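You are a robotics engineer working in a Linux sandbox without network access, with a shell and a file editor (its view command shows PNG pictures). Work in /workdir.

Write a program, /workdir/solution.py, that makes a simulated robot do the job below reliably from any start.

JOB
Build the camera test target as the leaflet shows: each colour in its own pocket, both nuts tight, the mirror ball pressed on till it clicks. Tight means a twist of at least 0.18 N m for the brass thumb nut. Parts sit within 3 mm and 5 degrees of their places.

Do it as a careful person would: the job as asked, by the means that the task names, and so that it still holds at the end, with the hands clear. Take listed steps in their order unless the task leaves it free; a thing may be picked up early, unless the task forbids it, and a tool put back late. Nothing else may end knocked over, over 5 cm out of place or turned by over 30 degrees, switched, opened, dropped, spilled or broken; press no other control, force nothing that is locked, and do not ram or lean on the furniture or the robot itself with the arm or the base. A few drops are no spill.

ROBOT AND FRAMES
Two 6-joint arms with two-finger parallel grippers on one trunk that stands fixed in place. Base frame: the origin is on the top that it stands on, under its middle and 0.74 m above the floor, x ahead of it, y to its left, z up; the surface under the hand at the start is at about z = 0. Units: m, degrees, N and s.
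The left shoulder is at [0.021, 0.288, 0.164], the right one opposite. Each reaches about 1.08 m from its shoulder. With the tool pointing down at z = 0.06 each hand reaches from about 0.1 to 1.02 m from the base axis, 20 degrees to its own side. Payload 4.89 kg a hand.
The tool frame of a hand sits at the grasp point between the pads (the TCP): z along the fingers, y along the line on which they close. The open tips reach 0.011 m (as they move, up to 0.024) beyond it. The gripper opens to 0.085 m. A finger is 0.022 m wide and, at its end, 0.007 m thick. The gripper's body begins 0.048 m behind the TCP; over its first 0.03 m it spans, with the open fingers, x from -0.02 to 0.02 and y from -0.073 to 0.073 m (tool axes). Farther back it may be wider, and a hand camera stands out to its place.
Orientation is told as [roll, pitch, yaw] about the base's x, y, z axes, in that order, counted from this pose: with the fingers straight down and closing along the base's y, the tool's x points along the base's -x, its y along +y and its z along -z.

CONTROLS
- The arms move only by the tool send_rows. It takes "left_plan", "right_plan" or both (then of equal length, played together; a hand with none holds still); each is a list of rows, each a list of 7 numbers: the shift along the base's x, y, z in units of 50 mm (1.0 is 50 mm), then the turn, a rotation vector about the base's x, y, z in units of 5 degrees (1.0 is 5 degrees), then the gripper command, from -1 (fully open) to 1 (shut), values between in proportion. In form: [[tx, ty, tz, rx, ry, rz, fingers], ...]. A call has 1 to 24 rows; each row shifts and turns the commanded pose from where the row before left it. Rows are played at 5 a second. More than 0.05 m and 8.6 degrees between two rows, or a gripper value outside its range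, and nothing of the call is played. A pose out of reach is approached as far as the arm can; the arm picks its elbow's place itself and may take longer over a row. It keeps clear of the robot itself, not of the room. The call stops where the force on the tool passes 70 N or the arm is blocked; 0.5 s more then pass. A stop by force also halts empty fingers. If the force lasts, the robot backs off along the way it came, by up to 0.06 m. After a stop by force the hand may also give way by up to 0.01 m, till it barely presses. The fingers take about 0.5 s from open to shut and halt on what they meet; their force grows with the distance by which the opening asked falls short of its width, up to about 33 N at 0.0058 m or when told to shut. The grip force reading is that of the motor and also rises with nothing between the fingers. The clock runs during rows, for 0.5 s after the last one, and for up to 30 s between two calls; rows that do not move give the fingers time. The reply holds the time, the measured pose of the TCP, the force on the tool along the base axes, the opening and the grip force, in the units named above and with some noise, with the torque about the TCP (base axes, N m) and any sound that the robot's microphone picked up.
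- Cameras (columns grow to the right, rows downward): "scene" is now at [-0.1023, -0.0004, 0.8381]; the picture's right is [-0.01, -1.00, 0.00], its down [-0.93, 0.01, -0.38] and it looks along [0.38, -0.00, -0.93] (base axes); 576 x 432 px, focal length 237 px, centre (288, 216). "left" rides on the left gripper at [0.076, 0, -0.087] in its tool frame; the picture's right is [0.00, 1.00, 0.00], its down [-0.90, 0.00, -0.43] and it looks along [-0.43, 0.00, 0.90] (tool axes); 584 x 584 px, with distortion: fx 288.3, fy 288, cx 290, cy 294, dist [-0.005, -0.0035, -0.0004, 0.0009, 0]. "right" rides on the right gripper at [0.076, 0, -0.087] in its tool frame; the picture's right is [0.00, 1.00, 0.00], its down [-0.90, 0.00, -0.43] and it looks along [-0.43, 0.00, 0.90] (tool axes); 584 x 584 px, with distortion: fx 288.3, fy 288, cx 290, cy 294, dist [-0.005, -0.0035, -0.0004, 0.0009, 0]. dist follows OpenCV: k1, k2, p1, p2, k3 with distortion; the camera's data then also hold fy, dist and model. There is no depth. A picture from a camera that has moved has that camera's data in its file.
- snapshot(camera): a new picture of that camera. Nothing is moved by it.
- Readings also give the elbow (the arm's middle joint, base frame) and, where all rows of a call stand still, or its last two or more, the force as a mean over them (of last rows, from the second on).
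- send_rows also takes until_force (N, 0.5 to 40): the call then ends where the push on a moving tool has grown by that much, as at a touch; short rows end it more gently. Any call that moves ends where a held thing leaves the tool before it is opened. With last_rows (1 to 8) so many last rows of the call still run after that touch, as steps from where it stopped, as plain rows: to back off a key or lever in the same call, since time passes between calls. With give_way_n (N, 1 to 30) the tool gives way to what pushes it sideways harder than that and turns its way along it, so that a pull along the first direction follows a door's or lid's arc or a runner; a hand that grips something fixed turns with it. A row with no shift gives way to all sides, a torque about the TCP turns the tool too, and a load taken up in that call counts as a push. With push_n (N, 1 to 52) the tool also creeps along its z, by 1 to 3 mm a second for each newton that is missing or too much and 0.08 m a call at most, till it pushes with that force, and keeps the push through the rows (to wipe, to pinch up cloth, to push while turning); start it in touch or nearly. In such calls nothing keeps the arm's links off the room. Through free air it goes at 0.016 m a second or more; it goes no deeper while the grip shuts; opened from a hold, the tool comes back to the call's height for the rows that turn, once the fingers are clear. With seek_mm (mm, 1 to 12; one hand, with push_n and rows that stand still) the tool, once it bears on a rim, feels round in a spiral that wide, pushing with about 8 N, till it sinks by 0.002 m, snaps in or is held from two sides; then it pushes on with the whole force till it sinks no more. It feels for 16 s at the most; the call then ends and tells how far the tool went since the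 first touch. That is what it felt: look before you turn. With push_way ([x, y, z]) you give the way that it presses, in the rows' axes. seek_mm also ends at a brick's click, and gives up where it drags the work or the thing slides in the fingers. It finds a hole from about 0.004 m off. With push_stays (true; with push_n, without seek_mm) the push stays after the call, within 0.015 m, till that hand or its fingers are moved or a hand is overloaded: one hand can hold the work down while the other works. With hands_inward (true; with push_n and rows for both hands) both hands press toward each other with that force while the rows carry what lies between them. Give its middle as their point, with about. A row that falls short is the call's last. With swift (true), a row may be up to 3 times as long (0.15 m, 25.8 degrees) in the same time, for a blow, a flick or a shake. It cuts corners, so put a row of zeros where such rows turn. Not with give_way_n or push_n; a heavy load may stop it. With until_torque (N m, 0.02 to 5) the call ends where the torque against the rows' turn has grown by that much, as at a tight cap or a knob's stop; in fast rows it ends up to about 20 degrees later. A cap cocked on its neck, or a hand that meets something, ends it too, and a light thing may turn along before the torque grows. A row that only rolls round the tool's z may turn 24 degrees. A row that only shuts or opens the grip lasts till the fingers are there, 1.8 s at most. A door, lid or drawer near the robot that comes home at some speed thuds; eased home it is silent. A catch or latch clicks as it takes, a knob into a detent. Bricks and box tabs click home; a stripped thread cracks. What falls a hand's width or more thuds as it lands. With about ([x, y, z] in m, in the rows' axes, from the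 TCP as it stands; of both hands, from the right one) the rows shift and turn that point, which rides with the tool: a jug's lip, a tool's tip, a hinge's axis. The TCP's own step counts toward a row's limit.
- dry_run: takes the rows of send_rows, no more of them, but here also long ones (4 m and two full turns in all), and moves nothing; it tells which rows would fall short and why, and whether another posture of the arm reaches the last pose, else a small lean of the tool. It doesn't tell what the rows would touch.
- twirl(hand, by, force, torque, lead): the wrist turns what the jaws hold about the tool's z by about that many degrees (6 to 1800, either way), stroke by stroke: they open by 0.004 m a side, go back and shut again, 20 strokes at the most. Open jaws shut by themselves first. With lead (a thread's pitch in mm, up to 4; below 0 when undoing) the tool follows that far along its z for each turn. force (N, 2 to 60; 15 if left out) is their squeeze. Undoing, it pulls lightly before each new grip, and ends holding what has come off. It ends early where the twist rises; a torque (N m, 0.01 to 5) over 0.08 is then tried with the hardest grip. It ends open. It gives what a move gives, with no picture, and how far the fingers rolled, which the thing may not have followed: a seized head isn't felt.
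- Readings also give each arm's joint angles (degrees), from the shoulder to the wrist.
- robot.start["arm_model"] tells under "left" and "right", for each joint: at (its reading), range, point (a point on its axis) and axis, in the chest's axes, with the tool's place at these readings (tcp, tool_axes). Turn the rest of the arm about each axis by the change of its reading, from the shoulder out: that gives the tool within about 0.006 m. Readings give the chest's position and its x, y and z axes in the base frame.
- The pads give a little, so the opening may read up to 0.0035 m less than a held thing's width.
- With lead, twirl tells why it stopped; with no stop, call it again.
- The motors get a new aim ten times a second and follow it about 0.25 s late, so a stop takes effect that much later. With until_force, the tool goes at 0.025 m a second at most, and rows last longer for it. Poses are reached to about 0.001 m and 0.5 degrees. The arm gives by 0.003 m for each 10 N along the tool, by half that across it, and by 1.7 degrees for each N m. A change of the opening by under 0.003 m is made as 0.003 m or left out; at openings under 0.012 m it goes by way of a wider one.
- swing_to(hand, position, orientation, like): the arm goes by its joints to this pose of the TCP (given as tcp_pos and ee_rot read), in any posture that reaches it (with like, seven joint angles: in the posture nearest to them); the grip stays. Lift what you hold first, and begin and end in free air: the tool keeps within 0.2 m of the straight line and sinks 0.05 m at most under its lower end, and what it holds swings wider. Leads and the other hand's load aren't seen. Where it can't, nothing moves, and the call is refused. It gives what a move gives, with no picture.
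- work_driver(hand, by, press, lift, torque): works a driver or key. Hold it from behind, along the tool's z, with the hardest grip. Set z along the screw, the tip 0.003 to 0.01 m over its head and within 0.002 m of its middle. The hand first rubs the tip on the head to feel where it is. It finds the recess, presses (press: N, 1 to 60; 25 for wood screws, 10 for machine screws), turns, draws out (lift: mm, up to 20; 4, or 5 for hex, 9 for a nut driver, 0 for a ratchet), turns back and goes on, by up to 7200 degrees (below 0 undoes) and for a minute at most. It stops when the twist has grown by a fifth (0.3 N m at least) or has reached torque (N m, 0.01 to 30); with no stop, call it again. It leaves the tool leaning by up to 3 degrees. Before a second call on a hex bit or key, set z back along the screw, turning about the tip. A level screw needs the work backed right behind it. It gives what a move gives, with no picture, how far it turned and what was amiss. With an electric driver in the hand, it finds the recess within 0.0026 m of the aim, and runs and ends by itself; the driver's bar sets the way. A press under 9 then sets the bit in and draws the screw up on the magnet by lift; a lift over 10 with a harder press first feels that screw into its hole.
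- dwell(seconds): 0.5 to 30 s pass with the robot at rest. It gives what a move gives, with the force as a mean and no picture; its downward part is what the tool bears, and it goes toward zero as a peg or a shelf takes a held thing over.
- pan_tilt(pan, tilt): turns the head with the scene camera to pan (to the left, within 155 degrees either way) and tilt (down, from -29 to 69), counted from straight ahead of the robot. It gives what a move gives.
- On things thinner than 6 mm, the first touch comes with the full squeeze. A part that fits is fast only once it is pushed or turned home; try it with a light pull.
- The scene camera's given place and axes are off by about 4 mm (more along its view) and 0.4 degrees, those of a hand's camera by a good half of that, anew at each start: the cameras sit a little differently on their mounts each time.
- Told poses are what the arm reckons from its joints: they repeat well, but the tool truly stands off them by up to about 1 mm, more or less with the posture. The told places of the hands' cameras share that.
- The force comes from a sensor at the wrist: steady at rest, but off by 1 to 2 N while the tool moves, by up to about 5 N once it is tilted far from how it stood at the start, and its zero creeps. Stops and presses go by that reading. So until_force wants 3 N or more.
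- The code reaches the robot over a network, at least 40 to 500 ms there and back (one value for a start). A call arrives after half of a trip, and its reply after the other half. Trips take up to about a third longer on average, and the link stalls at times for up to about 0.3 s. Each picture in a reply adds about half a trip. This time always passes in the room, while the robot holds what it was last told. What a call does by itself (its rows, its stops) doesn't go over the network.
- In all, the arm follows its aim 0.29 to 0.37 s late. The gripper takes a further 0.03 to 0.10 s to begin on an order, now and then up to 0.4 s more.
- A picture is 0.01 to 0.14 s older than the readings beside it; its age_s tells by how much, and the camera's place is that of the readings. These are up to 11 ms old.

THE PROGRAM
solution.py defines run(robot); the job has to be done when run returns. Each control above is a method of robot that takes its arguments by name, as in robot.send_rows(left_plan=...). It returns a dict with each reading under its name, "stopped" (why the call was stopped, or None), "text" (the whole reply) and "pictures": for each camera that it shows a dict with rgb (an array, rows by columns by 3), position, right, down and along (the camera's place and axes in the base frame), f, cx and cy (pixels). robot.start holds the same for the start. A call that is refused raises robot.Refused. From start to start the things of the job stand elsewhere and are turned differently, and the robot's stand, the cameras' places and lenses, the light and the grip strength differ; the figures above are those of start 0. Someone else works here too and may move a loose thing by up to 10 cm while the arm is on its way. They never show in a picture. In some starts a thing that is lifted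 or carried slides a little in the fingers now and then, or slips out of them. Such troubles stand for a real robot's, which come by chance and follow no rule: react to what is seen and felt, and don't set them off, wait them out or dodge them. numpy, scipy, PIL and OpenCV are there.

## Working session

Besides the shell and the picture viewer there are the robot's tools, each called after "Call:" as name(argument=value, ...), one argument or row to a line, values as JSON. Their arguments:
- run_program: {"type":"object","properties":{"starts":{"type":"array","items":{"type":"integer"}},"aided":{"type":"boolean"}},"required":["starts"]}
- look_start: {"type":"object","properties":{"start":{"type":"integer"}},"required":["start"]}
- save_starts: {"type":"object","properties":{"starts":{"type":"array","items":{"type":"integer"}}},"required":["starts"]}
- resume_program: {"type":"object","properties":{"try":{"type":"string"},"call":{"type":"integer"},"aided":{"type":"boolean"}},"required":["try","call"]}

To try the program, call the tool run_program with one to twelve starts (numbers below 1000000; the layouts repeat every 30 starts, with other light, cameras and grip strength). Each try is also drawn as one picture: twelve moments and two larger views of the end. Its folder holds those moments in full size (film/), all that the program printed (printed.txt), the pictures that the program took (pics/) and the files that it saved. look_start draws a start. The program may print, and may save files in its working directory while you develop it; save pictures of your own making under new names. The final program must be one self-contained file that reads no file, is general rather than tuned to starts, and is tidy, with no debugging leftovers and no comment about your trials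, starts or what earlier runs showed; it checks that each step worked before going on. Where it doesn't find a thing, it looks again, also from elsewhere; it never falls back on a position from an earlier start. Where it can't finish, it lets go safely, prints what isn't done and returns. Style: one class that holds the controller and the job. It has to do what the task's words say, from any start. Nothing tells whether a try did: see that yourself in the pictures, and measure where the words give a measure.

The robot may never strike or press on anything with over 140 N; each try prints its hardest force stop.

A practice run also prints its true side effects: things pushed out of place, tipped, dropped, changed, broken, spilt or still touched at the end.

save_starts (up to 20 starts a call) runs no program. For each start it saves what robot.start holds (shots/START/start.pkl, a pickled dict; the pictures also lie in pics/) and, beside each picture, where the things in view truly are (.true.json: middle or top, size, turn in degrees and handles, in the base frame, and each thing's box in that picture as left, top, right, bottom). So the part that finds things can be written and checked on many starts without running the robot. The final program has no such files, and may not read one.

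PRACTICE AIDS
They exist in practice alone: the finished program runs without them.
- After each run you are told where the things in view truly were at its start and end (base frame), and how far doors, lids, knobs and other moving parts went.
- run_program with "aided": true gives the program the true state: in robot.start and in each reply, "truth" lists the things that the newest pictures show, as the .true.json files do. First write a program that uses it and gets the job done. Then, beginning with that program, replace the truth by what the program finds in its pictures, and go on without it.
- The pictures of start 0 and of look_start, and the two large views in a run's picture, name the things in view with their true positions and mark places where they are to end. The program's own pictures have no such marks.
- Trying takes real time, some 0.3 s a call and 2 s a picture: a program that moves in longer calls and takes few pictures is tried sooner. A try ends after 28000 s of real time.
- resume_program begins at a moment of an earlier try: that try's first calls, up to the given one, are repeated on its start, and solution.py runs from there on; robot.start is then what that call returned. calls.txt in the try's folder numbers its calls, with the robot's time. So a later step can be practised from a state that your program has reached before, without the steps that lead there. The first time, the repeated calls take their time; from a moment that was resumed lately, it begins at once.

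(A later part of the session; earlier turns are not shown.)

```bash
cd /workdir; cat src/p0_head.py; grep -n "def " src/p4_job.py
```

```text
"""Builds the camera test target: six colour blocks, the window mask, two thumb nuts and the mirror ball.

A hand's pose is [x, y, z, roll, pitch, yaw] in m and degrees. A part's place is a 4 x 4 frame at the
middle of its foot. The base's own x runs along its long side and its y toward the stars.
"""
import itertools
import re
from types import SimpleNamespace

import cv2
import numpy as np
from scipy.optimize import least_squares, linear_sum_assignment
from scipy.spatial.transform import Rotation

SIDE = {"left": 1, "right": -1}
OTHER = {"left": "right", "right": "left"}
FINGERS_DOWN = np.diag([-1.0, 1.0, -1.0])
OPEN = 0.085
YAW_RANGE = {"left": (-165, 95), "right": (-95, 165)}
ARM_AXIS = {"left": (0.06, 0.42), "right": (0.06, -0.42)}
LEAN_RANGE = (-35, 62)
WORK_DEPTH = 0.385  # beyond this x the hand stays high, unless things seen there show that there is room
GIVE = 0.0003  # m for each N along the tool
WRIST = (0, 0, -0.242)
CLEAR_RAY = np.array([-0.096, 0.0, 0.995])

PLATE_TOP = 0.017
POCKETS = {
    "blue block": (0.056, 0.004, 0.010), "green block": (0.0, 0.004, 0.010), "red block": (-0.056, 0.004, 0.010),
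    "yellow block": (0.056, -0.052, 0.010), "grey block": (0.0, -0.052, 0.010), "white block": (-0.056, -0.052, 0.010),
}
STUDS = {"first nut": (-0.104, -0.024, 0.038), "second nut": (0.104, -0.024, 0.038)}
SEATS = {**POCKETS, "mask": (0.0, -0.024, 0.028), **STUDS, "ball": (0.0, 0.066, 0.028)}
COLOURS = {  # red, green and blue, as shares of the star labels' white
    "blue block": (0.23, 0.31, 0.76), "green block": (0.21, 0.64, 0.30), "red block": (0.84, 0.22, 0.20),
    "yellow block": (1.15, 0.97, 0.15), "grey block": (0.58, 0.58, 0.59), "white block": (1.16, 1.16, 1.16),
    **{name: (0.75, 0.56, 0.16) for name in STUDS},
}
PITCH = 0.001
FREE_TURNS = 5.3  # till a nut nearly bears on the mask
MOST_TURNS = 7
TWISTS = (0, 0.09, 0.2, 0.38)  # N m, given to both nuts by turns
TIGHT = 0.24  # N m; enough if the pads slip before the last twist is reached
SHALLOW = 0.002  # how far the fingertips pass the point that they hold, where there is no room for more
NUDGES = [(0, 0), (0, 0), (0.0015, 0), (-0.0015, 0), (0, 0.0015), (0, -0.0015)]
BLOCK_ROUNDING = 0.0017
NUT_RADIUS = 0.0123
BALL_RADIUS = 0.020
BALL_HEIGHT = 0.042
STEM_RADIUS = 0.011


def frame(position=(0, 0, 0), turn=(0, 0, 0)):
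    """The frame with this origin and this rotation vector (radians)."""
    result = np.eye(4)
    result[:3, :3] = cv2.Rodrigues(np.array(turn, float))[0]
    result[:3, 3] = position
    return result


def tool_frame(pose):
    result = frame(pose[:3])
    result[:3, :3] = Rotation.from_euler("xyz", pose[3:], degrees=True).as_matrix() @ FINGERS_DOWN
    return result


def carried(place, points):
    """Points given in the frame `place`, told in the frame that it stands in."""
    return np.asarray(points, float) @ place[:3, :3].T + place[:3, 3]


def inverse(place):
    return np.linalg.inv(place)


def wrap(angle, period=360):
    return (angle + period / 2) % period - period / 2


def heading(place):
    return np.degrees(np.arctan2(place[1, 0], place[0, 0]))


def tilt(place):
    return np.degrees(np.arccos(np.clip(place[2, 2], -1, 1)))


def apart(first, second):
    return np.linalg.norm(first[:2, 3] - second[:2, 3])


def raised(pose, by):
    return pose + [0, 0, by, 0, 0, 0]


def corners(box):
    return np.array(list(itertools.product(*box)))


def gripper_boxes(opening):
    """Boxes in the tool frame round the fingers, their links and the palm, then the body, camera and wrist."""
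    half = opening / 2
    tip = fingertip_reach(opening)
    boxes = []
    for side in (-1, 1):
        for thick, inner, outer, back, front in (
                (0.011, half, half + 0.008, tip - 0.038, tip),
                (0.012, half, half + 0.017, tip - 0.050, tip - 0.021),
                (0.018, half, min(half + 0.032, 0.073), -0.06, tip - 0.040),
                (0.020, min(half, 0.02), 0.066, -0.07, tip - 0.056)):
            boxes.append([(-thick, thick), sorted((side * inner, side * outer)), (back, front)])
    boxes += [[(-0.02, 0.02), (-0.073, 0.073), (-0.078, -0.048)], [(-0.04, 0.04), (-0.05, 0.05), (-0.16, -0.07)],
              [(0.04, 0.10), (-0.03, 0.03), (-0.12, -0.07)], [(-0.06, 0.06), (-0.06, 0.06), (-0.31, -0.16)]]
    return np.array(boxes)


# An outline is an array of edge points, a row each: position, direction along the edge, the side from
# which it shows (zero: from all sides), and 1 for fine detail that only a close fit may use.

def rim(points, outward, shows=0):
    along = np.c_[-outward[:, 1], outward[:, 0], np.zeros(len(points))]
    return np.c_[points, along, shows * outward, np.zeros(len(points))]


def rectangle(middle, width, depth, spacing, shows=0):
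    sides = []
    for outward, reach, length in (((1, 0, 0), width, depth), ((-1, 0, 0), width, depth),
                                   ((0, 1, 0), depth, width), ((0, -1, 0), depth, width)):
        along = np.linspace(0.003 - length / 2, length / 2 - 0.003, int(length / spacing))[:, None]
        points = np.add(middle, np.multiply(outward, reach / 2)) + along * [outward[1], outward[0], 0]
        sides.append(rim(points, np.tile(outward, (len(points), 1)), shows))
    return np.vstack(sides)


def circle(middle, radius, count, shows=0):
    angles = np.arange(count) * 2 * np.pi / count
    outward = np.c_[np.cos(angles), np.sin(angles), np.zeros(count)]
    return rim(np.add(middle, radius * outward), outward, shows)


def star(middle):
    rays = np.vstack([circle(middle, radius, 36) for radius in (0.015, 0.019)])
    rays[:, 3:6] = np.c_[rays[:, 4], -rays[:, 3], rays[:, 5]]
    rays[:, 9] = 1
    return np.vstack([rays, rectangle(middle, 0.046, 0.046, 0.006)])


def placed_outline(place, outline):
    turned = outline[:, :9].reshape(-1, 3, 3) @ place[:3, :3].T
    turned[:, 0] += place[:3, 3]
    return np.c_[turned.reshape(-1, 9), outline[:, 9]]


def mask_outline():
    edges = []
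    for level, shows in ((0.004, -1), (0.0, 1)):
        edges.append(rectangle((0, 0, level), 0.232, 0.112, 0.006, shows))
        edges += [rectangle((x, y, level), 0.03, 0.03, 0.006, -shows)
                  for x in (-0.056, 0, 0.056) for y in (-0.028, 0.028)]
    return np.vstack(edges)


def block_outline(eye, creases=True):
    """The block's rounded edges as seen from `eye`; creases are those between two faces in view."""
    middle, half = np.array([0, 0, 0.009]), np.array([0.018, 0.018, 0.009]) - BLOCK_ROUNDING
    edges = []
    for along, signs in itertools.product(np.eye(3), itertools.product((-1, 1), repeat=2)):
        faces = np.eye(3)[along == 0] * np.array(signs)[:, None]
        axis = middle + half * faces.sum(0)
        seen = faces @ (eye - axis)
        crease = seen.min() > 0
        if seen.max() > 0 and (not crease or (creases and not along[2])):
            outward = faces.sum(0) if crease else np.abs(seen[::-1]) @ faces
            steps = np.arange(-half @ along + 0.0015, half @ along, 0.003)[:, None]
            points = axis + BLOCK_ROUNDING * outward / np.linalg.norm(outward) + steps * along
            edges.append(np.c_[points, np.tile([*along, 0, 0, 0, 0], (len(points), 1))])
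    return np.vstack(edges)


def sunk_block_outline(eye):
    outline = block_outline(eye)
    return outline[outline[:, 2] > 0.012]


def cylinder_outline(eye, radius, low, high, rims):
    """The flanks of an upright cylinder as seen from `eye`, and its rims at the given levels."""
    edges = [circle((0, 0, level), radius, int(3000 * radius), (eye[2] > level) != (level == high)) for level in rims]
    for side in (-1, 1):
        angle = np.arctan2(eye[1], eye[0]) + side * np.arccos(min(radius / np.hypot(*eye[:2]), 1))
        edges.append([[radius * np.cos(angle), radius * np.sin(angle), level, 0, 0, 1, 0, 0, 0, 0]
                      for level in np.arange(low + 0.0015, high - 0.001, 0.0015)])
    return np.vstack(edges)


def nut_outline(eye):
    """The knurled head, the hole and as much of the boss as the head leaves free, as seen from `eye`."""
    boss = cylinder_outline(eye, 0.007, 0, 0.006, (0,))
    if eye[2] > 0.006:
        crossing = boss[:, :2] + (eye[:2] - boss[:, :2]) * (0.006 - boss[:, 2:3]) / (eye[2] - boss[:, 2:3])
        boss = boss[np.linalg.norm(crossing, axis=1) > NUT_RADIUS + 0.001]
    hole = circle((0, 0, 0.016 * (eye[2] > 0.008)), 0.0032, 14)
    return np.vstack([cylinder_outline(eye, NUT_RADIUS, 0.0063, 0.0157, (0.0063, 0.0157)), hole, boss])


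def ball_outline(eye):
    """The outlines of sphere and stem as seen from `eye`, as far as neither hides the other."""
    toward = eye - [0, 0, BALL_HEIGHT]
    facing = frame((0, 0, BALL_HEIGHT), Rotation.align_vectors([toward], [[0, 0, 1]])[0].as_rotvec())
    ratio = BALL_RADIUS / np.linalg.norm(toward)
    sphere = placed_outline(facing, circle((0, 0, BALL_RADIUS * ratio), BALL_RADIUS * np.sqrt(1 - ratio ** 2), 48))
    stem = cylinder_outline(eye, STEM_RADIUS, 0, 0.02, (0,))
    if eye[2] < 0:
        crossings = [sphere[:, :2] + (eye[:2] - sphere[:, :2]) * (level - sphere[:, 2:3]) / (eye[2] - sphere[:, 2:3])
                     for level in (0, 0.007, 0.014, 0.021)]
        return np.vstack([sphere[np.linalg.norm(crossings, axis=2).min(0) > STEM_RADIUS], stem])
    rays = (eye - stem[:, :3]) / np.linalg.norm(eye - stem[:, :3], axis=1, keepdims=True)
    return np.vstack([sphere, stem[np.linalg.norm(np.cross(toward, rays), axis=1) > BALL_RADIUS + 0.0015]])


def lattice(width, depth, levels, spacing):
    xs, ys = (np.linspace(-length / 2, length / 2, int(length / spacing) + 2) for length in (width, depth))
    return corners([xs, ys, levels])


def rings(*sections):
    """Points on circles about the z axis, each given by its level and radius."""
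    return np.vstack([circle((0, 0, level), radius, 4 + int(700 * radius))[:, :3] for level, radius in sections])


OUTLINES = {"ball": ball_outline, "nut": nut_outline, "block": block_outline, "sunk block": sunk_block_outline,
            "held block": lambda eye: block_outline(eye, creases=False)}

3:    def grips(self, hand, name, place, lean, opening):
37:    def seat_grips(self, hand, name, lean):
44:    def first_in_reach(self, hand, grips):
49:    def plan_grip(self, hand, name, place):
68:    def close_look(self, hand, name, place, hover):
76:    def pick(self, hand, name):
121:    def is_fast(self, hand):
131:    def centred(kind, held):
138:    def check_hold(self, hand):
142:    def carry(self, hand, goal):
153:    def follow_held(self, view):
180:    def seat_pose(self, name, near):
185:    def line_up(self, hand, name):
206:    def above_seat(self, hand, name):
209:    def put(self, hand, name):
228:    def press(self, hand, *goals, **options):
234:    def is_home(self, hand, name):
251:    def release(self, hand):
256:    def spare_places(self, name):
265:    def set_down(self, hand):
284:    def let_go(self, hand):
297:    def sits(self, name, views):
312:    def proves_to_sit(self, hand, name, views):
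317:    def confirm(self, hand, name):
324:    def clear_pocket(self, hand, name):
331:    def install(self, name):
366:    def note_level(self, name, place):
369:    def over_nut(self, hand, name):
388:    def regrip_nut(self, hand, name, yaw, opening):
399:    def turn_nut(self, hand, name, by, **options):
406:    def spin(self, hand, name, first, last):
413:    def twist(self, hand, name, first, last, torque):
426:    def on_stud(self, hand, name):
436:    def work_nut(self, name, torque):
455:    def screw_nuts(self):
466:    def get_ready(self):
478:    def fill_pockets(self):
493:    def build(self):
511:def run(robot):
```

```bash
cd /workdir; sed -n 325,520p src/p4_job.py
```

```text
        """Takes another block that lies in this one's pocket back to the tray."""
        for other in POCKETS:
            if other != name and other in self.places and apart(self.places[other], self.seat(name)) < 0.03:
                self.pick(hand, other)
                self.let_go(hand)

    def install(self, name):
        """Takes the part from wherever it lies to its seat, and sees that it sits."""
        usual = "right" if name in POCKETS else "left"
        y, crossed = 0.25 * SIDE[usual], False
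        for _ in range(15):
            hand = usual
            try:
                if name not in self.places:
                    self.search(usual, name, y)
                y = self.places[name][1, 3]
                hand = usual if (SIDE[usual] * y > -0.2) != crossed else OTHER[usual]
                self.clear_pocket(hand, name)
                if self.pick(hand, name):
                    self.put(hand, name)
                elif name in STUDS:
                    self.note_level(name, self.held.source)
                self.release(hand)
                y = self.base[1, 3]
                return self.confirm(hand, name)
            except RuntimeError as trouble:
                print(f"{name}: {trouble}")
                carrying = self.held is not None
                self.let_go(self.working)
                y = self.aim[hand][1] if carrying else y
                crossed = "reach" in str(trouble) and not crossed
                self.seated.discard(name)
                self.places.pop(name, None)
                if name in STUDS:
                    self.turns[name] = 0
                if name == "mask":
                    self.mask_on_base = None
        raise RuntimeError(f"the {name} isn't in its place")

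    # ---------------------------------------------------------------- screwing

    def note_level(self, name, place):
        self.turns[name] = np.clip((SEATS[name][2] - place[2, 3]) / PITCH, 0, MOST_TURNS)

    def over_nut(self, hand, name):
        """Brings the hand down round the nut; returns the yaws between which it is free to turn there."""
        self.look_at_base(hand)
        cloud, (low, high) = self.obstacles(but=name), YAW_RANGE[hand]
        spans = []
        for sweep in (165, 120, 75):
            for start in np.arange(high - 10, low + sweep, -15):
                poses = [grip_pose("nut", self.seat(name), yaw, 0) for yaw in np.linspace(start, start - sweep, 8)]
                risk = max(self.rear_risk(pose, 0.034) + 3 * self.crowding(pose, 0.034, cloud) for pose in poses)
                spans.append((risk + abs(start - sweep / 2) / 30 - sweep / 20, poses))
        for _, poses in sorted(spans, key=lambda span: span[0]):
            if self.reachable(hand, raised(self.aim[hand], 0.05), raised(poses[0], 0.05), *poses):
                self.travel(hand, raised(poses[0], 0.03), level=0.1, opening=0.036)
                self.move(hand, poses[0], until_force=5)
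                if self.measured(hand)[2] > poses[0][2] + 0.004:
                    raise RuntimeError("the fingers met something")
                return poses[0][5], poses[-1][5]
        raise RuntimeError("it is out of reach")

    def regrip_nut(self, hand, name, yaw, opening):
        """Takes the nut anew at this yaw; returns what the wrist reads as no twist."""
        if self.opening[hand] < 0.03:
            self.move(hand, opening=0.034)
        self.move(hand, grip_pose("nut", self.seat(name), yaw, 0), turn=22)
        no_twist = self.reading[hand + "_torque"][2]
        self.move(hand, opening=opening)
        if abs(self.gap(hand) - PARTS["nut"].width) > 0.004 or self.reading[hand + "_gripper_force"] < 10:
            raise RuntimeError("it isn't between the fingers")
        return no_twist

    def turn_nut(self, hand, name, by, **options):
        """Turns the gripped nut clockwise, following its thread; returns why the hand stopped short, or None."""
        yaw = self.aim[hand][5]
        stopped = self.move(hand, self.aim[hand] - [0, 0, PITCH * by / 360, 0, 0, by], **options)
        self.turns[name] += (yaw - self.aim[hand][5]) / 360
        return stopped

    def spin(self, hand, name, first, last):
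        """Spins the nut down till it nearly bears on the mask."""
        for _ in range(30):
            if self.turns[name] < FREE_TURNS - 0.1:
                self.regrip_nut(hand, name, first, 0.022)
                self.turn_nut(hand, name, min(first - last, 360 * (FREE_TURNS - self.turns[name])), turn=22)

    def twist(self, hand, name, first, last, torque):
        """Turns the nut in small steps, two strokes at most; whether it came to hold this twist or slip the pads."""
        for _ in range(2):
            no_twist, twists, stopped = self.regrip_nut(hand, name, first, 0), [0.0], None
            while self.aim[hand][5] > last + 3 and not stopped:
                stopped = self.turn_nut(hand, name, 15 if max(twists[-3:]) < 0.06 else 7, rest=1)
                twists.append(self.reading[hand + "_torque"][2] - no_twist)
                if min(twists[-2:]) > torque or twists[-1] > torque + 0.1:
                    return True
            if sorted(twists)[-2:][0] > TIGHT:
                return True
        return False

    def on_stud(self, hand, name):
        """Whether the nut is to be seen on its stud; notes at what level."""
        self.look_at_base(hand)
        middle = middle_of("nut", self.seat(name))
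        views = self.look_round(hand, middle, 30, 3)
        place = self.resting_place(views, "nut", middle, 0)
        found = self.misfit(name, views, place) < 1 and apart(place, self.seat(name)) < 0.004 and not toppled(place)
        self.note_level(name, place if found else frame(SEATS[name]))
        return found

    def work_nut(self, name, torque):
        """Sets the nut on, spins it down and twists it, as far as it needs; whether it then holds this torque."""
        if name not in self.seated:
            self.install(name)
        hand = "left"
        try:
            span = self.over_nut(hand, name)
            self.spin(hand, name, *span)
            holds = torque == 0 or self.twist(hand, name, *span, torque)
            self.move(hand, opening=0.036)
            self.move(hand, raised(self.aim[hand], 0.04))
        except RuntimeError as trouble:
            print(f"{name}: {trouble}")
            self.let_go(hand)
            if not self.on_stud(hand, name):
                self.seated.discard(name)
            return False
        return holds

    def screw_nuts(self):
        """Brings both nuts down and tightens them by turns, so that the mask stays level."""
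        for torque in TWISTS:
            waiting = list(STUDS)
            for _ in range(10):
                waiting = [name for name in waiting if not self.work_nut(name, torque)]
            if waiting:
                raise RuntimeError(f"the {waiting[0]} isn't tight")

    # ---------------------------------------------------------------- the job

    def get_ready(self):
        """Parks the hands, each wrist tipped away from the wall before it rises; then finds the base and the parts."""
        for hand in SIDE:
            self.move(hand, self.aim[hand] - [0, 0, 0, 0, 8, 0])
            self.move(hand, raised(self.aim[hand], max(0.38 - self.aim[hand][2], 0)))
            self.park(hand)
        for hand, kinds in (("left", ("mask", "nut", "ball")), ("right", ("block",))):
            self.calibrate(hand)
            views, area = next(self.surveys(hand, 0.25 * SIDE[hand]))
            for kind in kinds:
                self.note_parts(views, area, kind)

    def fill_pockets(self):
        for _ in range(3):
            for name in POCKETS:
                if name not in self.seated:
                    self.install(name)
            views = self.look_at_base("right", both_sides=True)
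            self.seated = {name for name in POCKETS if self.proves_to_sit("right", name, views)}
            grey, white = (self.top_colour(views, "block", self.seat(name)).sum()
                           for name in ("grey block", "white block"))
            if grey > 1.3 * white:
                self.seated -= {"grey block", "white block"}
            if len(self.seated) == len(POCKETS):
                return
        raise RuntimeError("not every block sits in its pocket")

    def build(self):
        steps = [("the pockets filled", self.fill_pockets), ("the mask laid on", lambda: self.install("mask")),
                 ("both nuts tight", self.screw_nuts), ("the mirror ball pressed on", lambda: self.install("ball"))]
        try:
            self.get_ready()
            while steps:
                steps[0][1]()
                steps.pop(0)
        except (RuntimeError, ValueError, self.robot.Refused) as trouble:
            print(f"Stopped: {trouble}. Not done: {', '.join(label for label, _ in steps)}.")
            if self.working:
                self.let_go(self.working)
        else:
            print("The camera test target is built.")
        if self.working:
            self.park(self.working)


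def run(robot):
    TargetBuilder(robot).build()
```

```bash
cd /workdir; cat tmp/x_tight.py; echo ------; cat tmp/x_trace.py; echo -----; cat tmp/x_fine.py; ls runs | tail -50
```

```text
def run(robot):
    start = dict(robot.dwell(seconds=0.5))
    start["pictures"] = {h: robot.snapshot(camera=h)["pictures"][h] for h in SIDE}
    robot.start = start
    j = TargetBuilder(robot); h = j.working = "left"; j.rear = 0.45
    j.travel(h, np.array([0.33, 0.03, 0.32, 0, 0, 0]), opening=0.05)
    T = robot.snapshot(camera=h)["truth"]
    nuts = lambda T: [t for t in T if "nut" in t["name"]]
    for t in nuts(T):
        c = np.array(t["centre"]); place = frame((c[0], c[1], t["foot_top_z"][0]))
        pose = grip_pose("nut", place, -10, 0)
        mine = lambda: min(nuts(robot.snapshot(camera=h)["truth"]), key=lambda o: np.linalg.norm(np.subtract(o["centre"], c)))
        j.travel(h, raised(pose, 0.03), level=0.12, opening=0.036)
        before = mine()["yaw"]
        j.move(h, pose, until_force=5); j.move(h, rest=2); zero = j.reading[h + "_torque"][2]
        j.move(h, opening=0); tw = [0]
        while len(tw) < 45 and max(tw) < 0.22:
            j.move(h, j.aim[h] + [0, 0, 0, 0, 0, 1.5], rest=2); tw.append(zero - j.reading[h + "_torque"][2])
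        j.move(h, opening=0.036); j.move(h, raised(j.aim[h], 0.03), rest=2)
        print("nut at", c.round(3), "undoing twist %.2f" % max(tw), "after", len(tw) - 1, "steps; nut turned by %.0f deg" % wrap(mine()["yaw"] - before))
------


def run(robot):
    start = dict(robot.dwell(seconds=0.5))
    start["pictures"] = {h: robot.snapshot(camera=h)["pictures"][h] for h in SIDE}
    robot.start = start
    j = TargetBuilder(robot); h = j.working = "left"; j.rear = 0.45
    j.travel(h, np.array([0.33, 0.03, 0.32, 0, 0, 0]), opening=0.05)
    nuts = lambda T: [t for t in T if "nut" in t["name"]]
    t = min(nuts(robot.snapshot(camera=h)["truth"]), key=lambda t: t["centre"][1])
    c = np.array(t["centre"]); pose = grip_pose("nut", frame((c[0], c[1], t["foot_top_z"][0])), -10, 0)
    mine = lambda: min(nuts(robot.snapshot(camera=h)["truth"]), key=lambda o: np.linalg.norm(np.subtract(o["centre"], c)))
    j.travel(h, raised(pose, 0.03), level=0.12, opening=0.036)
    before = mine()["yaw"]
    j.move(h, pose, until_force=5); j.move(h, rest=2); zero = j.reading[h + "_torque"][2]
    j.move(h, opening=0); print("grip", j.reading[h + "_gripper_force"])
    for way, n in WAYS:
        out = []
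        for k in range(n):
            j.move(h, j.aim[h] + [0, 0, 0, 0, 0, -3 * way], rest=2); r = j.reading
            out.append("%.2f/%d" % (r[h + "_torque"][2] - zero, -wrap(mine()["yaw"] - before)))
        print("way", way, " ".join(out), "F", r[h + "_contact_force"])
WAYS = ((-1, 28), (1, 48), (-1, 22))
-----


def run(robot):
    start = dict(robot.dwell(seconds=0.5))
    start["pictures"] = {h: robot.snapshot(camera=h)["pictures"][h] for h in SIDE}
    robot.start = start
    j = TargetBuilder(robot); h = j.working = "left"; j.rear = 0.45
    j.travel(h, np.array([0.33, 0.03, 0.32, 0, 0, 0]), opening=0.05)
    nuts = lambda T: [t for t in T if "nut" in t["name"]]
    t = min(nuts(robot.snapshot(camera=h)["truth"]), key=lambda t: t["centre"][1])
    c = np.array(t["centre"]); pose = grip_pose("nut", frame((c[0], c[1], t["foot_top_z"][0])), -10, 0)
    mine = lambda: min(nuts(robot.snapshot(camera=h)["truth"]), key=lambda o: np.linalg.norm(np.subtract(o["centre"], c)))
    j.travel(h, raised(pose, 0.03), level=0.12, opening=0.036)
    before = mine()["yaw"]
    j.move(h, pose, until_force=5); j.move(h, rest=2); zero = j.reading[h + "_torque"][2]
    j.move(h, opening=0); print("grip", j.reading[h + "_gripper_force"])
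    out, top = [], 0
    for k in range(160):
        j.move(h, j.aim[h] + [0, 0, 0, 0, 0, 0.25]); tw = zero - j.reading[h + "_torque"][2]
        out.append("%.2f" % tw)
        if k % 4 == 3:
            turned = wrap(mine()["yaw"] - before); out.append("(%d)" % turned)
            if turned > 5: break
    print(" ".join(out))
    j.move(h, opening=0.036); j.move(h, raised(j.aim[h], 0.03))
043_start106
044_start105
045_start107
045_start108
045_start109
045_start110
045_start111
045_start112
045_start113
045_start114
045_start115
045_start116
046_start117
046_start118
046_start119
046_start120
046_start121
046_start122
048_start120
049_start120
050_start120
050_start20
050_start27
051_start120
052_start121
053_start203
053_start204
053_start205
053_start206
053_start207
053_start208
053_start209
053_start210
053_start211
053_start212
054_start205
055_start203
056_start204
057_start206
058_start207
059_start208
060_start209
061_start210
062_start211
063_start212
064_start209
065_start211
066_start211
067_start211
068_start209
```

```bash
cd /workdir; for d in runs/06[4-8]_*; do echo "== $d"; cut -c1-1500 $d/printed.txt; done; ls -d runs/02[5-8]_*; ls tmp/x_*
```

```text
== runs/064_start209
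grip 27.9
way 1 0.14/0 0.13/0 0.08/0 0.04/0 0.04/0 -0.05/0 -0.13/0 0.15/0 0.28/0 0.39/0 0.30/0 0.22/0 0.21/0 0.26/0 0.10/0 0.13/0 0.10/0 0.03/0 0.05/0 -0.06/0 -0.08/0 -0.10/0 0.14/0 0.38/0 F [0.7, -1.0, -0.4]
way -1 -0.11/0 -0.13/-3 -0.13/-5 -0.19/-8 -0.27/-11 -0.23/-14 -0.07/-17 -0.19/-20 -0.18/-23 -0.17/-26 -0.09/-29 -0.04/-32 -0.20/-35 -0.19/-38 -0.10/-41 -0.14/-44 -0.13/-47 -0.05/-50 -0.06/-53 -0.11/-56 -0.04/-59 -0.09/-62 -0.06/-65 -0.08/-68 -0.08/-71 -0.08/-74 -0.08/-77 -0.08/-80 -0.09/-83 -0.10/-86 -0.08/-89 -0.09/-92 -0.07/-95 -0.08/-98 F [0.0, -0.3, -2.8]
== runs/065_start211
grip 43.3
way 1 -0.06/0 -0.02/0 0.27/0 0.62/0 0.59/0 0.50/0 0.50/0 0.37/0 0.34/0 0.30/0 0.28/0 0.18/0 0.01/0 0.00/0 -0.03/0 -0.05/0 -0.03/0 0.27/0 0.60/0 0.61/0 0.34/0 0.45/0 0.45/0 0.33/0 F [-3.2, -2.8, -0.8]
way -1 -0.11/0 -0.08/-1 -0.07/-1 -0.01/-1 0.11/-1 -0.06/-1 -0.14/-3 -0.14/-6 -0.17/-8 -0.07/-11 -0.04/-14 -0.18/-17 -0.08/-20 -0.05/-23 -0.05/-26 -0.08/-29 -0.10/-32 -0.06/-35 -0.10/-38 -0.06/-41 -0.11/-44 -0.08/-47 -0.08/-50 -0.09/-53 -0.05/-56 -0.04/-59 -0.10/-62 -0.11/-65 -0.10/-68 -0.12/-71 -0.12/-74 -0.10/-77 -0.11/-80 -0.09/-83 F [-1.3, 0.1, 2.9]
== runs/066_start211
grip 43.3
way -1 -0.15/-3 -0.14/-6 -0.18/-9 -0.10/-12 -0.11/-15 -0.17/-19 -0.12/-22 -0.10/-25 -0.09/-28 -0.09/-31 -0.08/-34 -0.10/-37 -0.09/-40 -0.08/-43 -0.08/-46 -0.09/-49 -0.09/-52 -0.08/-55 -0.09/-58 -0.10/-61 -0.09/-65 -0.09/-68 -0.10/-71 -0.11/-74 -0.09/-77 -0.09/-80 -0.09/-83 -0.08/-86 F [-1.8, 3.1, 0.4]
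way 1 -0.05/-87 0.07/-85 0.07/-83 0.06/-80 0.04/-77 0.02/-74 0.01/-71 0.00/-68 0.06/-65 0.07/-62 0.08/-59 0.02/-56 0.10/-54 0.09/-51 0.07/-48 0.09/-45 0.11/-42 0.10/-39 0.07/-36 0.14/-33 0.11/-30 0.13/-27 0.16/-24 0.15/-21 0.22/-18 0.18/-15 0.19/-13 0.11/-10 0.11/-7 0.14/-4 0.13/-1 0.64/0 0.58/0 0.46/0 0.46/0 0.41/0 0.38/0 0.22/0 0.25/0 0.16/0 0.10/0 0.02/0 -0.04/0 -0.09/0 -0.04/0 0.28/0 0.60/0 0.46/0 F [-1.9, 2.0, -0.2]
way -1 0.15/0 -0.11/0 -0.16/-3 -0.06/-6 -0.24/-8 -0.08/-11 -0.16/-14 -0.13/-17 -0.13/-20 -0.05/-23 -0.04/-26 -0.04/-29 -0.05/-32 -0.03/-35 -0.06/-38 -0.03/-41 -0.06/-44 -0.07/-47 -0.09/-50 -0.08/-53 -0.04/-56 -0.05/-59 F [-0.4, -0.3, -1.0]
== runs/067_start211
grip 43.3
0.18 0.09 0.16 0.17 (1) 0.09 0.18 0.16 0.16 (3) 0.05 0.16 0.17 0.10 (4) 0.15 0.15 0.19 0.16 (5) 0.10 0.14 0.15 0.07 (6)
== runs/068_start209
grip 27.9
0.10 0.05 0.15 0.08 (0) 0.13 0.08 0.12 0.16 (1) 0.03 0.15 0.06 0.12 (1) -0.01 0.12 0.02 0.10 (1) 0.10 0.08 0.12 0.04 (1) 0.12 0.04 0.09 0.00 (2) 0.09 0.04 0.09 0.01 (2) 0.07 0.02 0.10 0.10 (2) 0.07 0.09 0.02 0.01 (2) 0.05 0.03 0.05 0.03 (2) 0.04 -0.03 0.05 -0.02 (2) 0.04 -0.02 0.02 -0.06 (2) -0.09 -0.04 -0.10 0.00 (2) -0.08 -0.05 -0.01 -0.08 (2) -0.03 -0.01 -0.08 -0.01 (2) -0.10 -0.04 -0.05 -0.04 (2) -0.09 -0.04 -0.03 -0.13 (2) -0.05 -0.06 -0.13 -0.10 (2) -0.09 -0.08 -0.09 -0.07 (2) -0.09 -0.08 -0.04 0.04 (2) 0.00 -0.10 0.03 0.11 (2) 0.05 0.17 0.08 0.13 (2) 0.13 0.11 0.09 0.16 (3) 0.24 0.10 0.12 0.10 (3) 0.20 0.22 0.22 0.14 (4) 0.20 0.23 0.12 0.14 (5) 0.20 0.05 0.18 0.17 (6)
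runs/025_start3
runs/026_start1
runs/027_start12
runs/027_start14
runs/028_start14
tmp/x_base.npy
tmp/x_drop.py
tmp/x_fine.py
tmp/x_mask.npy
tmp/x_park.py
tmp/x_reach.py
tmp/x_resume.py
tmp/x_room.py
tmp/x_t1.py
tmp/x_tight.py
tmp/x_topple.py
tmp/x_trace.py
tmp/x_turn.py
```

```bash
cd /workdir; for d in runs/025_* runs/026_* runs/028_*; do echo "== $d"; tail -n 22 $d/printed.txt | cut -c1-700; done
```

```text
== runs/025_start3
== runs/026_start1
CRASH
== runs/028_start14
```

```bash
cd /workdir; for d in runs/025_* runs/026_* runs/027_start14 runs/028_*; do echo "== $d"; ls $d | head -20 | tr '\n' ' '; tail -n 14 $d/log.txt | cut -c1-600; done; cat tmp/x_turn.py
```

```text
== runs/025_start3
calls.txt film film.png log.txt pics printed.txt solution.py v00.png v01.png v02.png v03.png v04.png v05.png v06.png v07.png v08.png v09.png v10.png v11.png views.pkl (np.float64(85.0), np.float64(-80.0)) (0.038, -5.0, [-166.0])
spun (0.033, -118.0, [-165.0])
1908 [0.03, 0.03, 0.05, 0.02, 0.05, 0.03, 0.03, 0.05, 0.05, 0.03, 0.02, 0.0] (0.032, 62.0, [-165.0])
2088 [0.01, 0.03, 0.07, 0.13, 0.2, 0.25, 0.45, 0.37, 0.22, 0.12, 0.11, 0.01, 0.36, 0.26, 0.23, 0.1, 0.03, 0.41] (0.032, -7.0, [-165.0])
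2253 [0.03, 0.41, 0.29, 0.22, 0.14, 0.01, 0.49, 0.34, 0.25, 0.2, 0.06, -0.04, 0.37, 0.28, 0.18, 0.11, -0.01, 0.4] (0.033, -7.0, [-166.0])
2419 [-0.02, 0.41, 0.31, 0.22, 0.12, 0.03, 0.51, 0.31, 0.26, 0.17, 0.05, 0.28, 0.33, 0.28, 0.19, 0.08, 0.01, 0.43] (0.032, -8.0, [-166.0])
2585 [0.03, 0.42, 0.31, 0.21, 0.17, 0.05, 0.46, 0.37, 0.26, 0.19, 0.09, -0.04, 0.37, 0.31, 0.23, 0.12, 0.06, -0.03, 0.38] (0.032, -10.0, [-168.0])
2757 [0.08, -0.04, 0.35, 0.27, 0.2, 0.06, 0.01, 0.35, 0.28, 0.19, 0.14, -0.02, 0.43, 0.3, 0.24, 0.15, 0.09, 0.06, 0.49, 0.43] (0.032, -9.0, [-167.0])
2929 [0.05, 0.44, 0.36, 0.27, 0.13, 0.09, -0.05, 0.34, 0.27, 0.17, 0.1, -0.04, 0.34, 0.31, 0.2, 0.11, -0.02, 0.37] (0.032, -8.0, [-166.0])
3095 [-0.02, 0.42, 0.34, 0.21, 0.18, 0.08, -0.01, 0.42, 0.29, 0.23, 0.09, -0.01, 0.44, 0.28, 0.25, 0.13, 0.04, 0.42] (0.032, -7.0, [-165.0])
3261 [0.04, 0.42, 0.37, 0.23, 0.19, 0.06, -0.06, 0.39, 0.27, 0.24, 0.12, 0.0, 0.41, 0.33, 0.23, 0.15, 0.09, 0.2, 0.43] (0.032, -7.0, [-165.0])
== runs/026_start1
calls.txt film film.png log.txt pics printed.txt solution.py v00.png v01.png v02.png v03.png v04.png v05.png v06.png v07.png v08.png v09.png v10.png v11.png v12.png NUT second nut [0.01, 0.02, 0.02, 0.01, 0.0, -0.09, 0.14, 0.17, 0.63, 0.38, 0.3, 0.21, 0.09, -0.02, 0.48] (2163.0, (0.032, 359.0, 0, [[0.015, 0.035]]))
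      STOP 383 stopped in row 3 (left hand): the held thing left the tool; the commanded pose is now the measured one
Traceback (most recent call last):
  File "solution.py", line 1491, in run
    try: j.build()
         ~~~~~~~^^
  File "solution.py", line 1520, in build
    j.turn_nut(hand, name, 15 if not tw or tw[-1] < .06 else 7, rest=1); tw.append(round(j.reading[hand + '_torque'][2] - rest, 2))
    ~~~~~~~~~~^^^^^^^^^^^^^^^^^^^^^^^^^^^^^^^^^^^^^^^^^^^^^^^^^^^^^^^^^
  File "solution.py", line 1308, in turn_nut
    raise RuntimeError(f"the hand stopped in turning it ({stopped})")
RuntimeError: the hand stopped in turning it (stopped in row 3 (left hand): the held thing left the tool; the commanded pose is now the measured one)

>> CRASH
== runs/027_start14
calls.txt film film.png log.txt pics printed.txt solution.py v00.png v01.png v02.png v03.png v04.png v05.png v06.png v07.png v08.png v09.png v10.png v11.png v12.png    [415 501s v65]   above 0.8 err [-0.1  0.9  0.6 -0.9 -0.4 -0.8] F [0.8, -1.8, 0.4]
   [425 510s v67]   sits second nut True [ 0.4  0.6 -0.9  0.1 -0.3  0. ] r0.72 T(393 -13 f38 y-87 t0)
NUT second nut (0.038, 268.0, 0, [[0.028, 0.048]])
NUT spun (1865.0, (0.033, 203.0, 0, [[0.028, 0.048]]))
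NUT first nut [0.02, 0.05, 0.05, 0.03, 0.06, 0.05, 0.02, 0.02, 0.03, 0.03, 0.06, 0.0] (2075.0, (0.032, 355.0, 0, [[0.028, 0.048]]))
NUT second nut [0.0, 0.03, 0.01, 0.0, -0.02, 0.02, 0.02, 0.03, 0.02, 0.0, 0.02] (2030.0, (0.032, 38.0, 0, [[0.028, 0.048]]))
NUT first nut [0.01, -0.04, -0.02, 0.0, 0.0, 0.0, 0.02, 0.01, 0.01, 0.03, 0.04] (2240.0, (0.032, 190.0, 0, [[0.028, 0.048]]))
NUT second nut [0.0, 0.0, 0.01, 0.02, 0.01, 0.06, 0.01, 0.01, 0.06, 0.09, 0.08, 0.05, 0.08] (2193.0, (0.032, 235.0, 0, [[0.028, 0.048]]))
NUT first nut [0.2, 0.16, 0.25, 0.31, 0.24, 0.33, 0.44, 0.45, 0.45, 0.58, 0.61, 0.38, 0.37] (2317.0, (0.032, 113.0, 0, [[0.028, 0.048]]))
NUT second nut [0.21, 0.18, 0.22, 0.34, 0.36, 0.28, 0.39, 0.44, 0.48, 0.44, 0.39, 0.43, 0.58, 0.54, 0.46] (2299.0, (0.032, 129.0, 0, [[0.028, 0.048]]))
NUT first nut [0.18, 0.03, 0.28, 0.42, 0.31, 0.21, -0.07, 0.05, 0.27, 0.27, 0.13, -0.04, 0.55, 0.41, 0.14] (2319.0, (0.032, 111.0, 0, [[0.028, 0.048]]))
NUT second nut [-0.03, 0.65, 0.49, 0.32] (2307.0, (0.032, 121.0, 0, [[0.028, 0.048]]))
NUT undo first nut [0.06, -0.37, -0.55, -0.46, -0.47, -0.26, -0.23, -0.14, -0.02, 0.03, -0.21, -0.59, -0.52, -0.35] (2316.0, (0.032, 114.0, 0, [[0.028, 0.048]]))
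NUT undo second nut [-0.27, -0.16, 0.01, -0.46, -0.55, -0.52, -0.53, -0.54, -0.42, -0.45, -0.43, -0.3, -0.36, -0.41] (2259.0, (0.032, 169.0, 0, [[0.028, 0.048]]))
== runs/028_start14
calls.txt film film.png log.txt pics printed.txt solution.py v00.png v01.png v02.png v03.png v04.png v05.png v06.png v07.png v08.png v09.png v10.png v11.png v12.png    [209 279s v31]   above -0.6 err [ 0.5  0.1 -0.9 -0.   0.4  0.8] F [0.1, 0.6, 0.9]
   [219 288s v33]   sits second nut True [ 0.3  0.1 -0.8 -0.1 -0.3  0. ] r0.73 T(392 -13 f38 y-85 t0)
NUT second nut (0.038, 270.0, 0, [[0.027, 0.047]])
NUT spun (1911.0, (0.033, 159.0, 0, [[0.027, 0.047]]))
NUT first nut [-0.03, -0.01, -0.02, -0.02, -0.05, -0.04, -0.04, -0.06, -0.04, -0.02, -0.05] (2076.0, (0.032, 354.0, 0, [[0.027, 0.047]]))
NUT second nut [0.01, 0.0, 0.0, -0.01, 0.02, 0.02, 0.02, -0.01, 0.02, 0.02, 0.0] (2078.0, (0.032, 352.0, 0, [[0.027, 0.047]]))
NUT first nut [0.0, 0.0, 0.0, 0.02, 0.0, -0.02, -0.01, -0.01, 0.01, -0.01, -0.02] (2241.0, (0.032, 189.0, 0, [[0.027, 0.047]]))
NUT second nut [0.01, -0.02, 0.02, -0.01, 0.01, -0.01, 0.01, 0.0, -0.01, -0.01, 0.01] (2243.0, (0.032, 187.0, 0, [[0.027, 0.047]]))
NUT first nut [0.07, 0.04, 0.03, 0.03, 0.02, 0.06, 0.06, 0.03, 0.03, -0.01, 0.0, 0.05, 0.05] (2408.0, (0.031, 22.0, 0, [[0.027, 0.047]]))
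NUT second nut [0.02, -0.02, -0.02, -0.01, 0.04, -0.03, 0.01, -0.01, -0.01, -0.01, 0.03] (2403.0, (0.031, 27.0, 0, [[0.027, 0.047]]))
NUT first nut [0.12, 0.2, 0.21, 0.37, 0.4, 0.27, 0.23, 0.08, -0.08, 0.63, 0.36, 0.43, 0.25, 0.1] (2455.0, (0.031, 335.0, 0, [[0.027, 0.047]]))
NUT second nut [0.03, 0.17, 0.26, 0.32, 0.21, 0.13, -0.01, 0.31, 0.56, 0.44, 0.43] (2457.0, (0.031, 333.0, 0, [[0.027, 0.047]]))
NUT undo first nut [-0.03, -0.46, -0.38, -0.29, -0.14, -0.21, -0.08, -0.05, -0.03, -0.02, -0.01, 0.01, 0.0, 0.02] (2394.0, (0.031, 36.0, 0, [[0.027, 0.047]]))
NUT undo second nut [-0.33, -0.47, -0.4, -0.37, -0.24, -0.33, -0.29, -0.18, -0.2, -0.21, -0.21, -0.17, -0.18, -0.17] (2394.0, (0.031, 36.0, 0, [[0.027, 0.047]]))

def run(robot):
    j = Dev(Tap(robot)); j.EXTRA = False
    def show(tag, hand, name):
        j.look(hand); s = j.robot.snapshot(camera='scene'); cv2.imwrite(f'sc_{name[:5]}_{tag}.png', s['pictures']['scene']['rgb'][:, :, ::-1]); j.look(hand)
        log(tag, j.measured(hand) * [1e3, 1e3, 1e3, 1, 1, 1], j.gap(hand), j.truth(name), j.reading[hand + '_contact_force'])
    def drop(hand, name, lean, leans):
        part = PARTS[kind_of(name)]; old = part.leans; part.leans = leans
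        j.pick(hand, name); part.leans = old
        a = j.aim[hand].copy(); g = a.copy()
        j.move(hand, raised(a, .06)); g[4] = lean
        H = carried(tool_frame(a) @ j.held.place, (0, 0, part.middle)); g[:3] += H - carried(tool_frame(g) @ j.held.place, (0, 0, part.middle))
        g[2] += j.held.source[2, 3] - .002 - carried(tool_frame(g) @ j.held.place, part.body)[:, 2].min()
        log('goal', g * [1e3, 1e3, 1e3, 1, 1, 1])
        j.move(hand, raised(g, .05)); j.move(hand, raised(g, .012), rest=2); show('hover', hand, name); j.move(hand, g, until_force=4); show('down', hand, name); j.move(hand, opening=.06); show('open', hand, name)
        j.held = None; j.move(hand, raised(j.aim[hand], .1)); show('up', hand, name)
    try:
        j.get_ready()
        drop('right', 'blue block', 58, (-28,)); drop('left', 'second nut', 62, (-28,)); drop('left', 'first nut', -35, (35,))
    except Exception: log(traceback.format_exc()); print('CRASH')
    pickle.dump(Dev.V, open('views.pkl', 'wb'))
```

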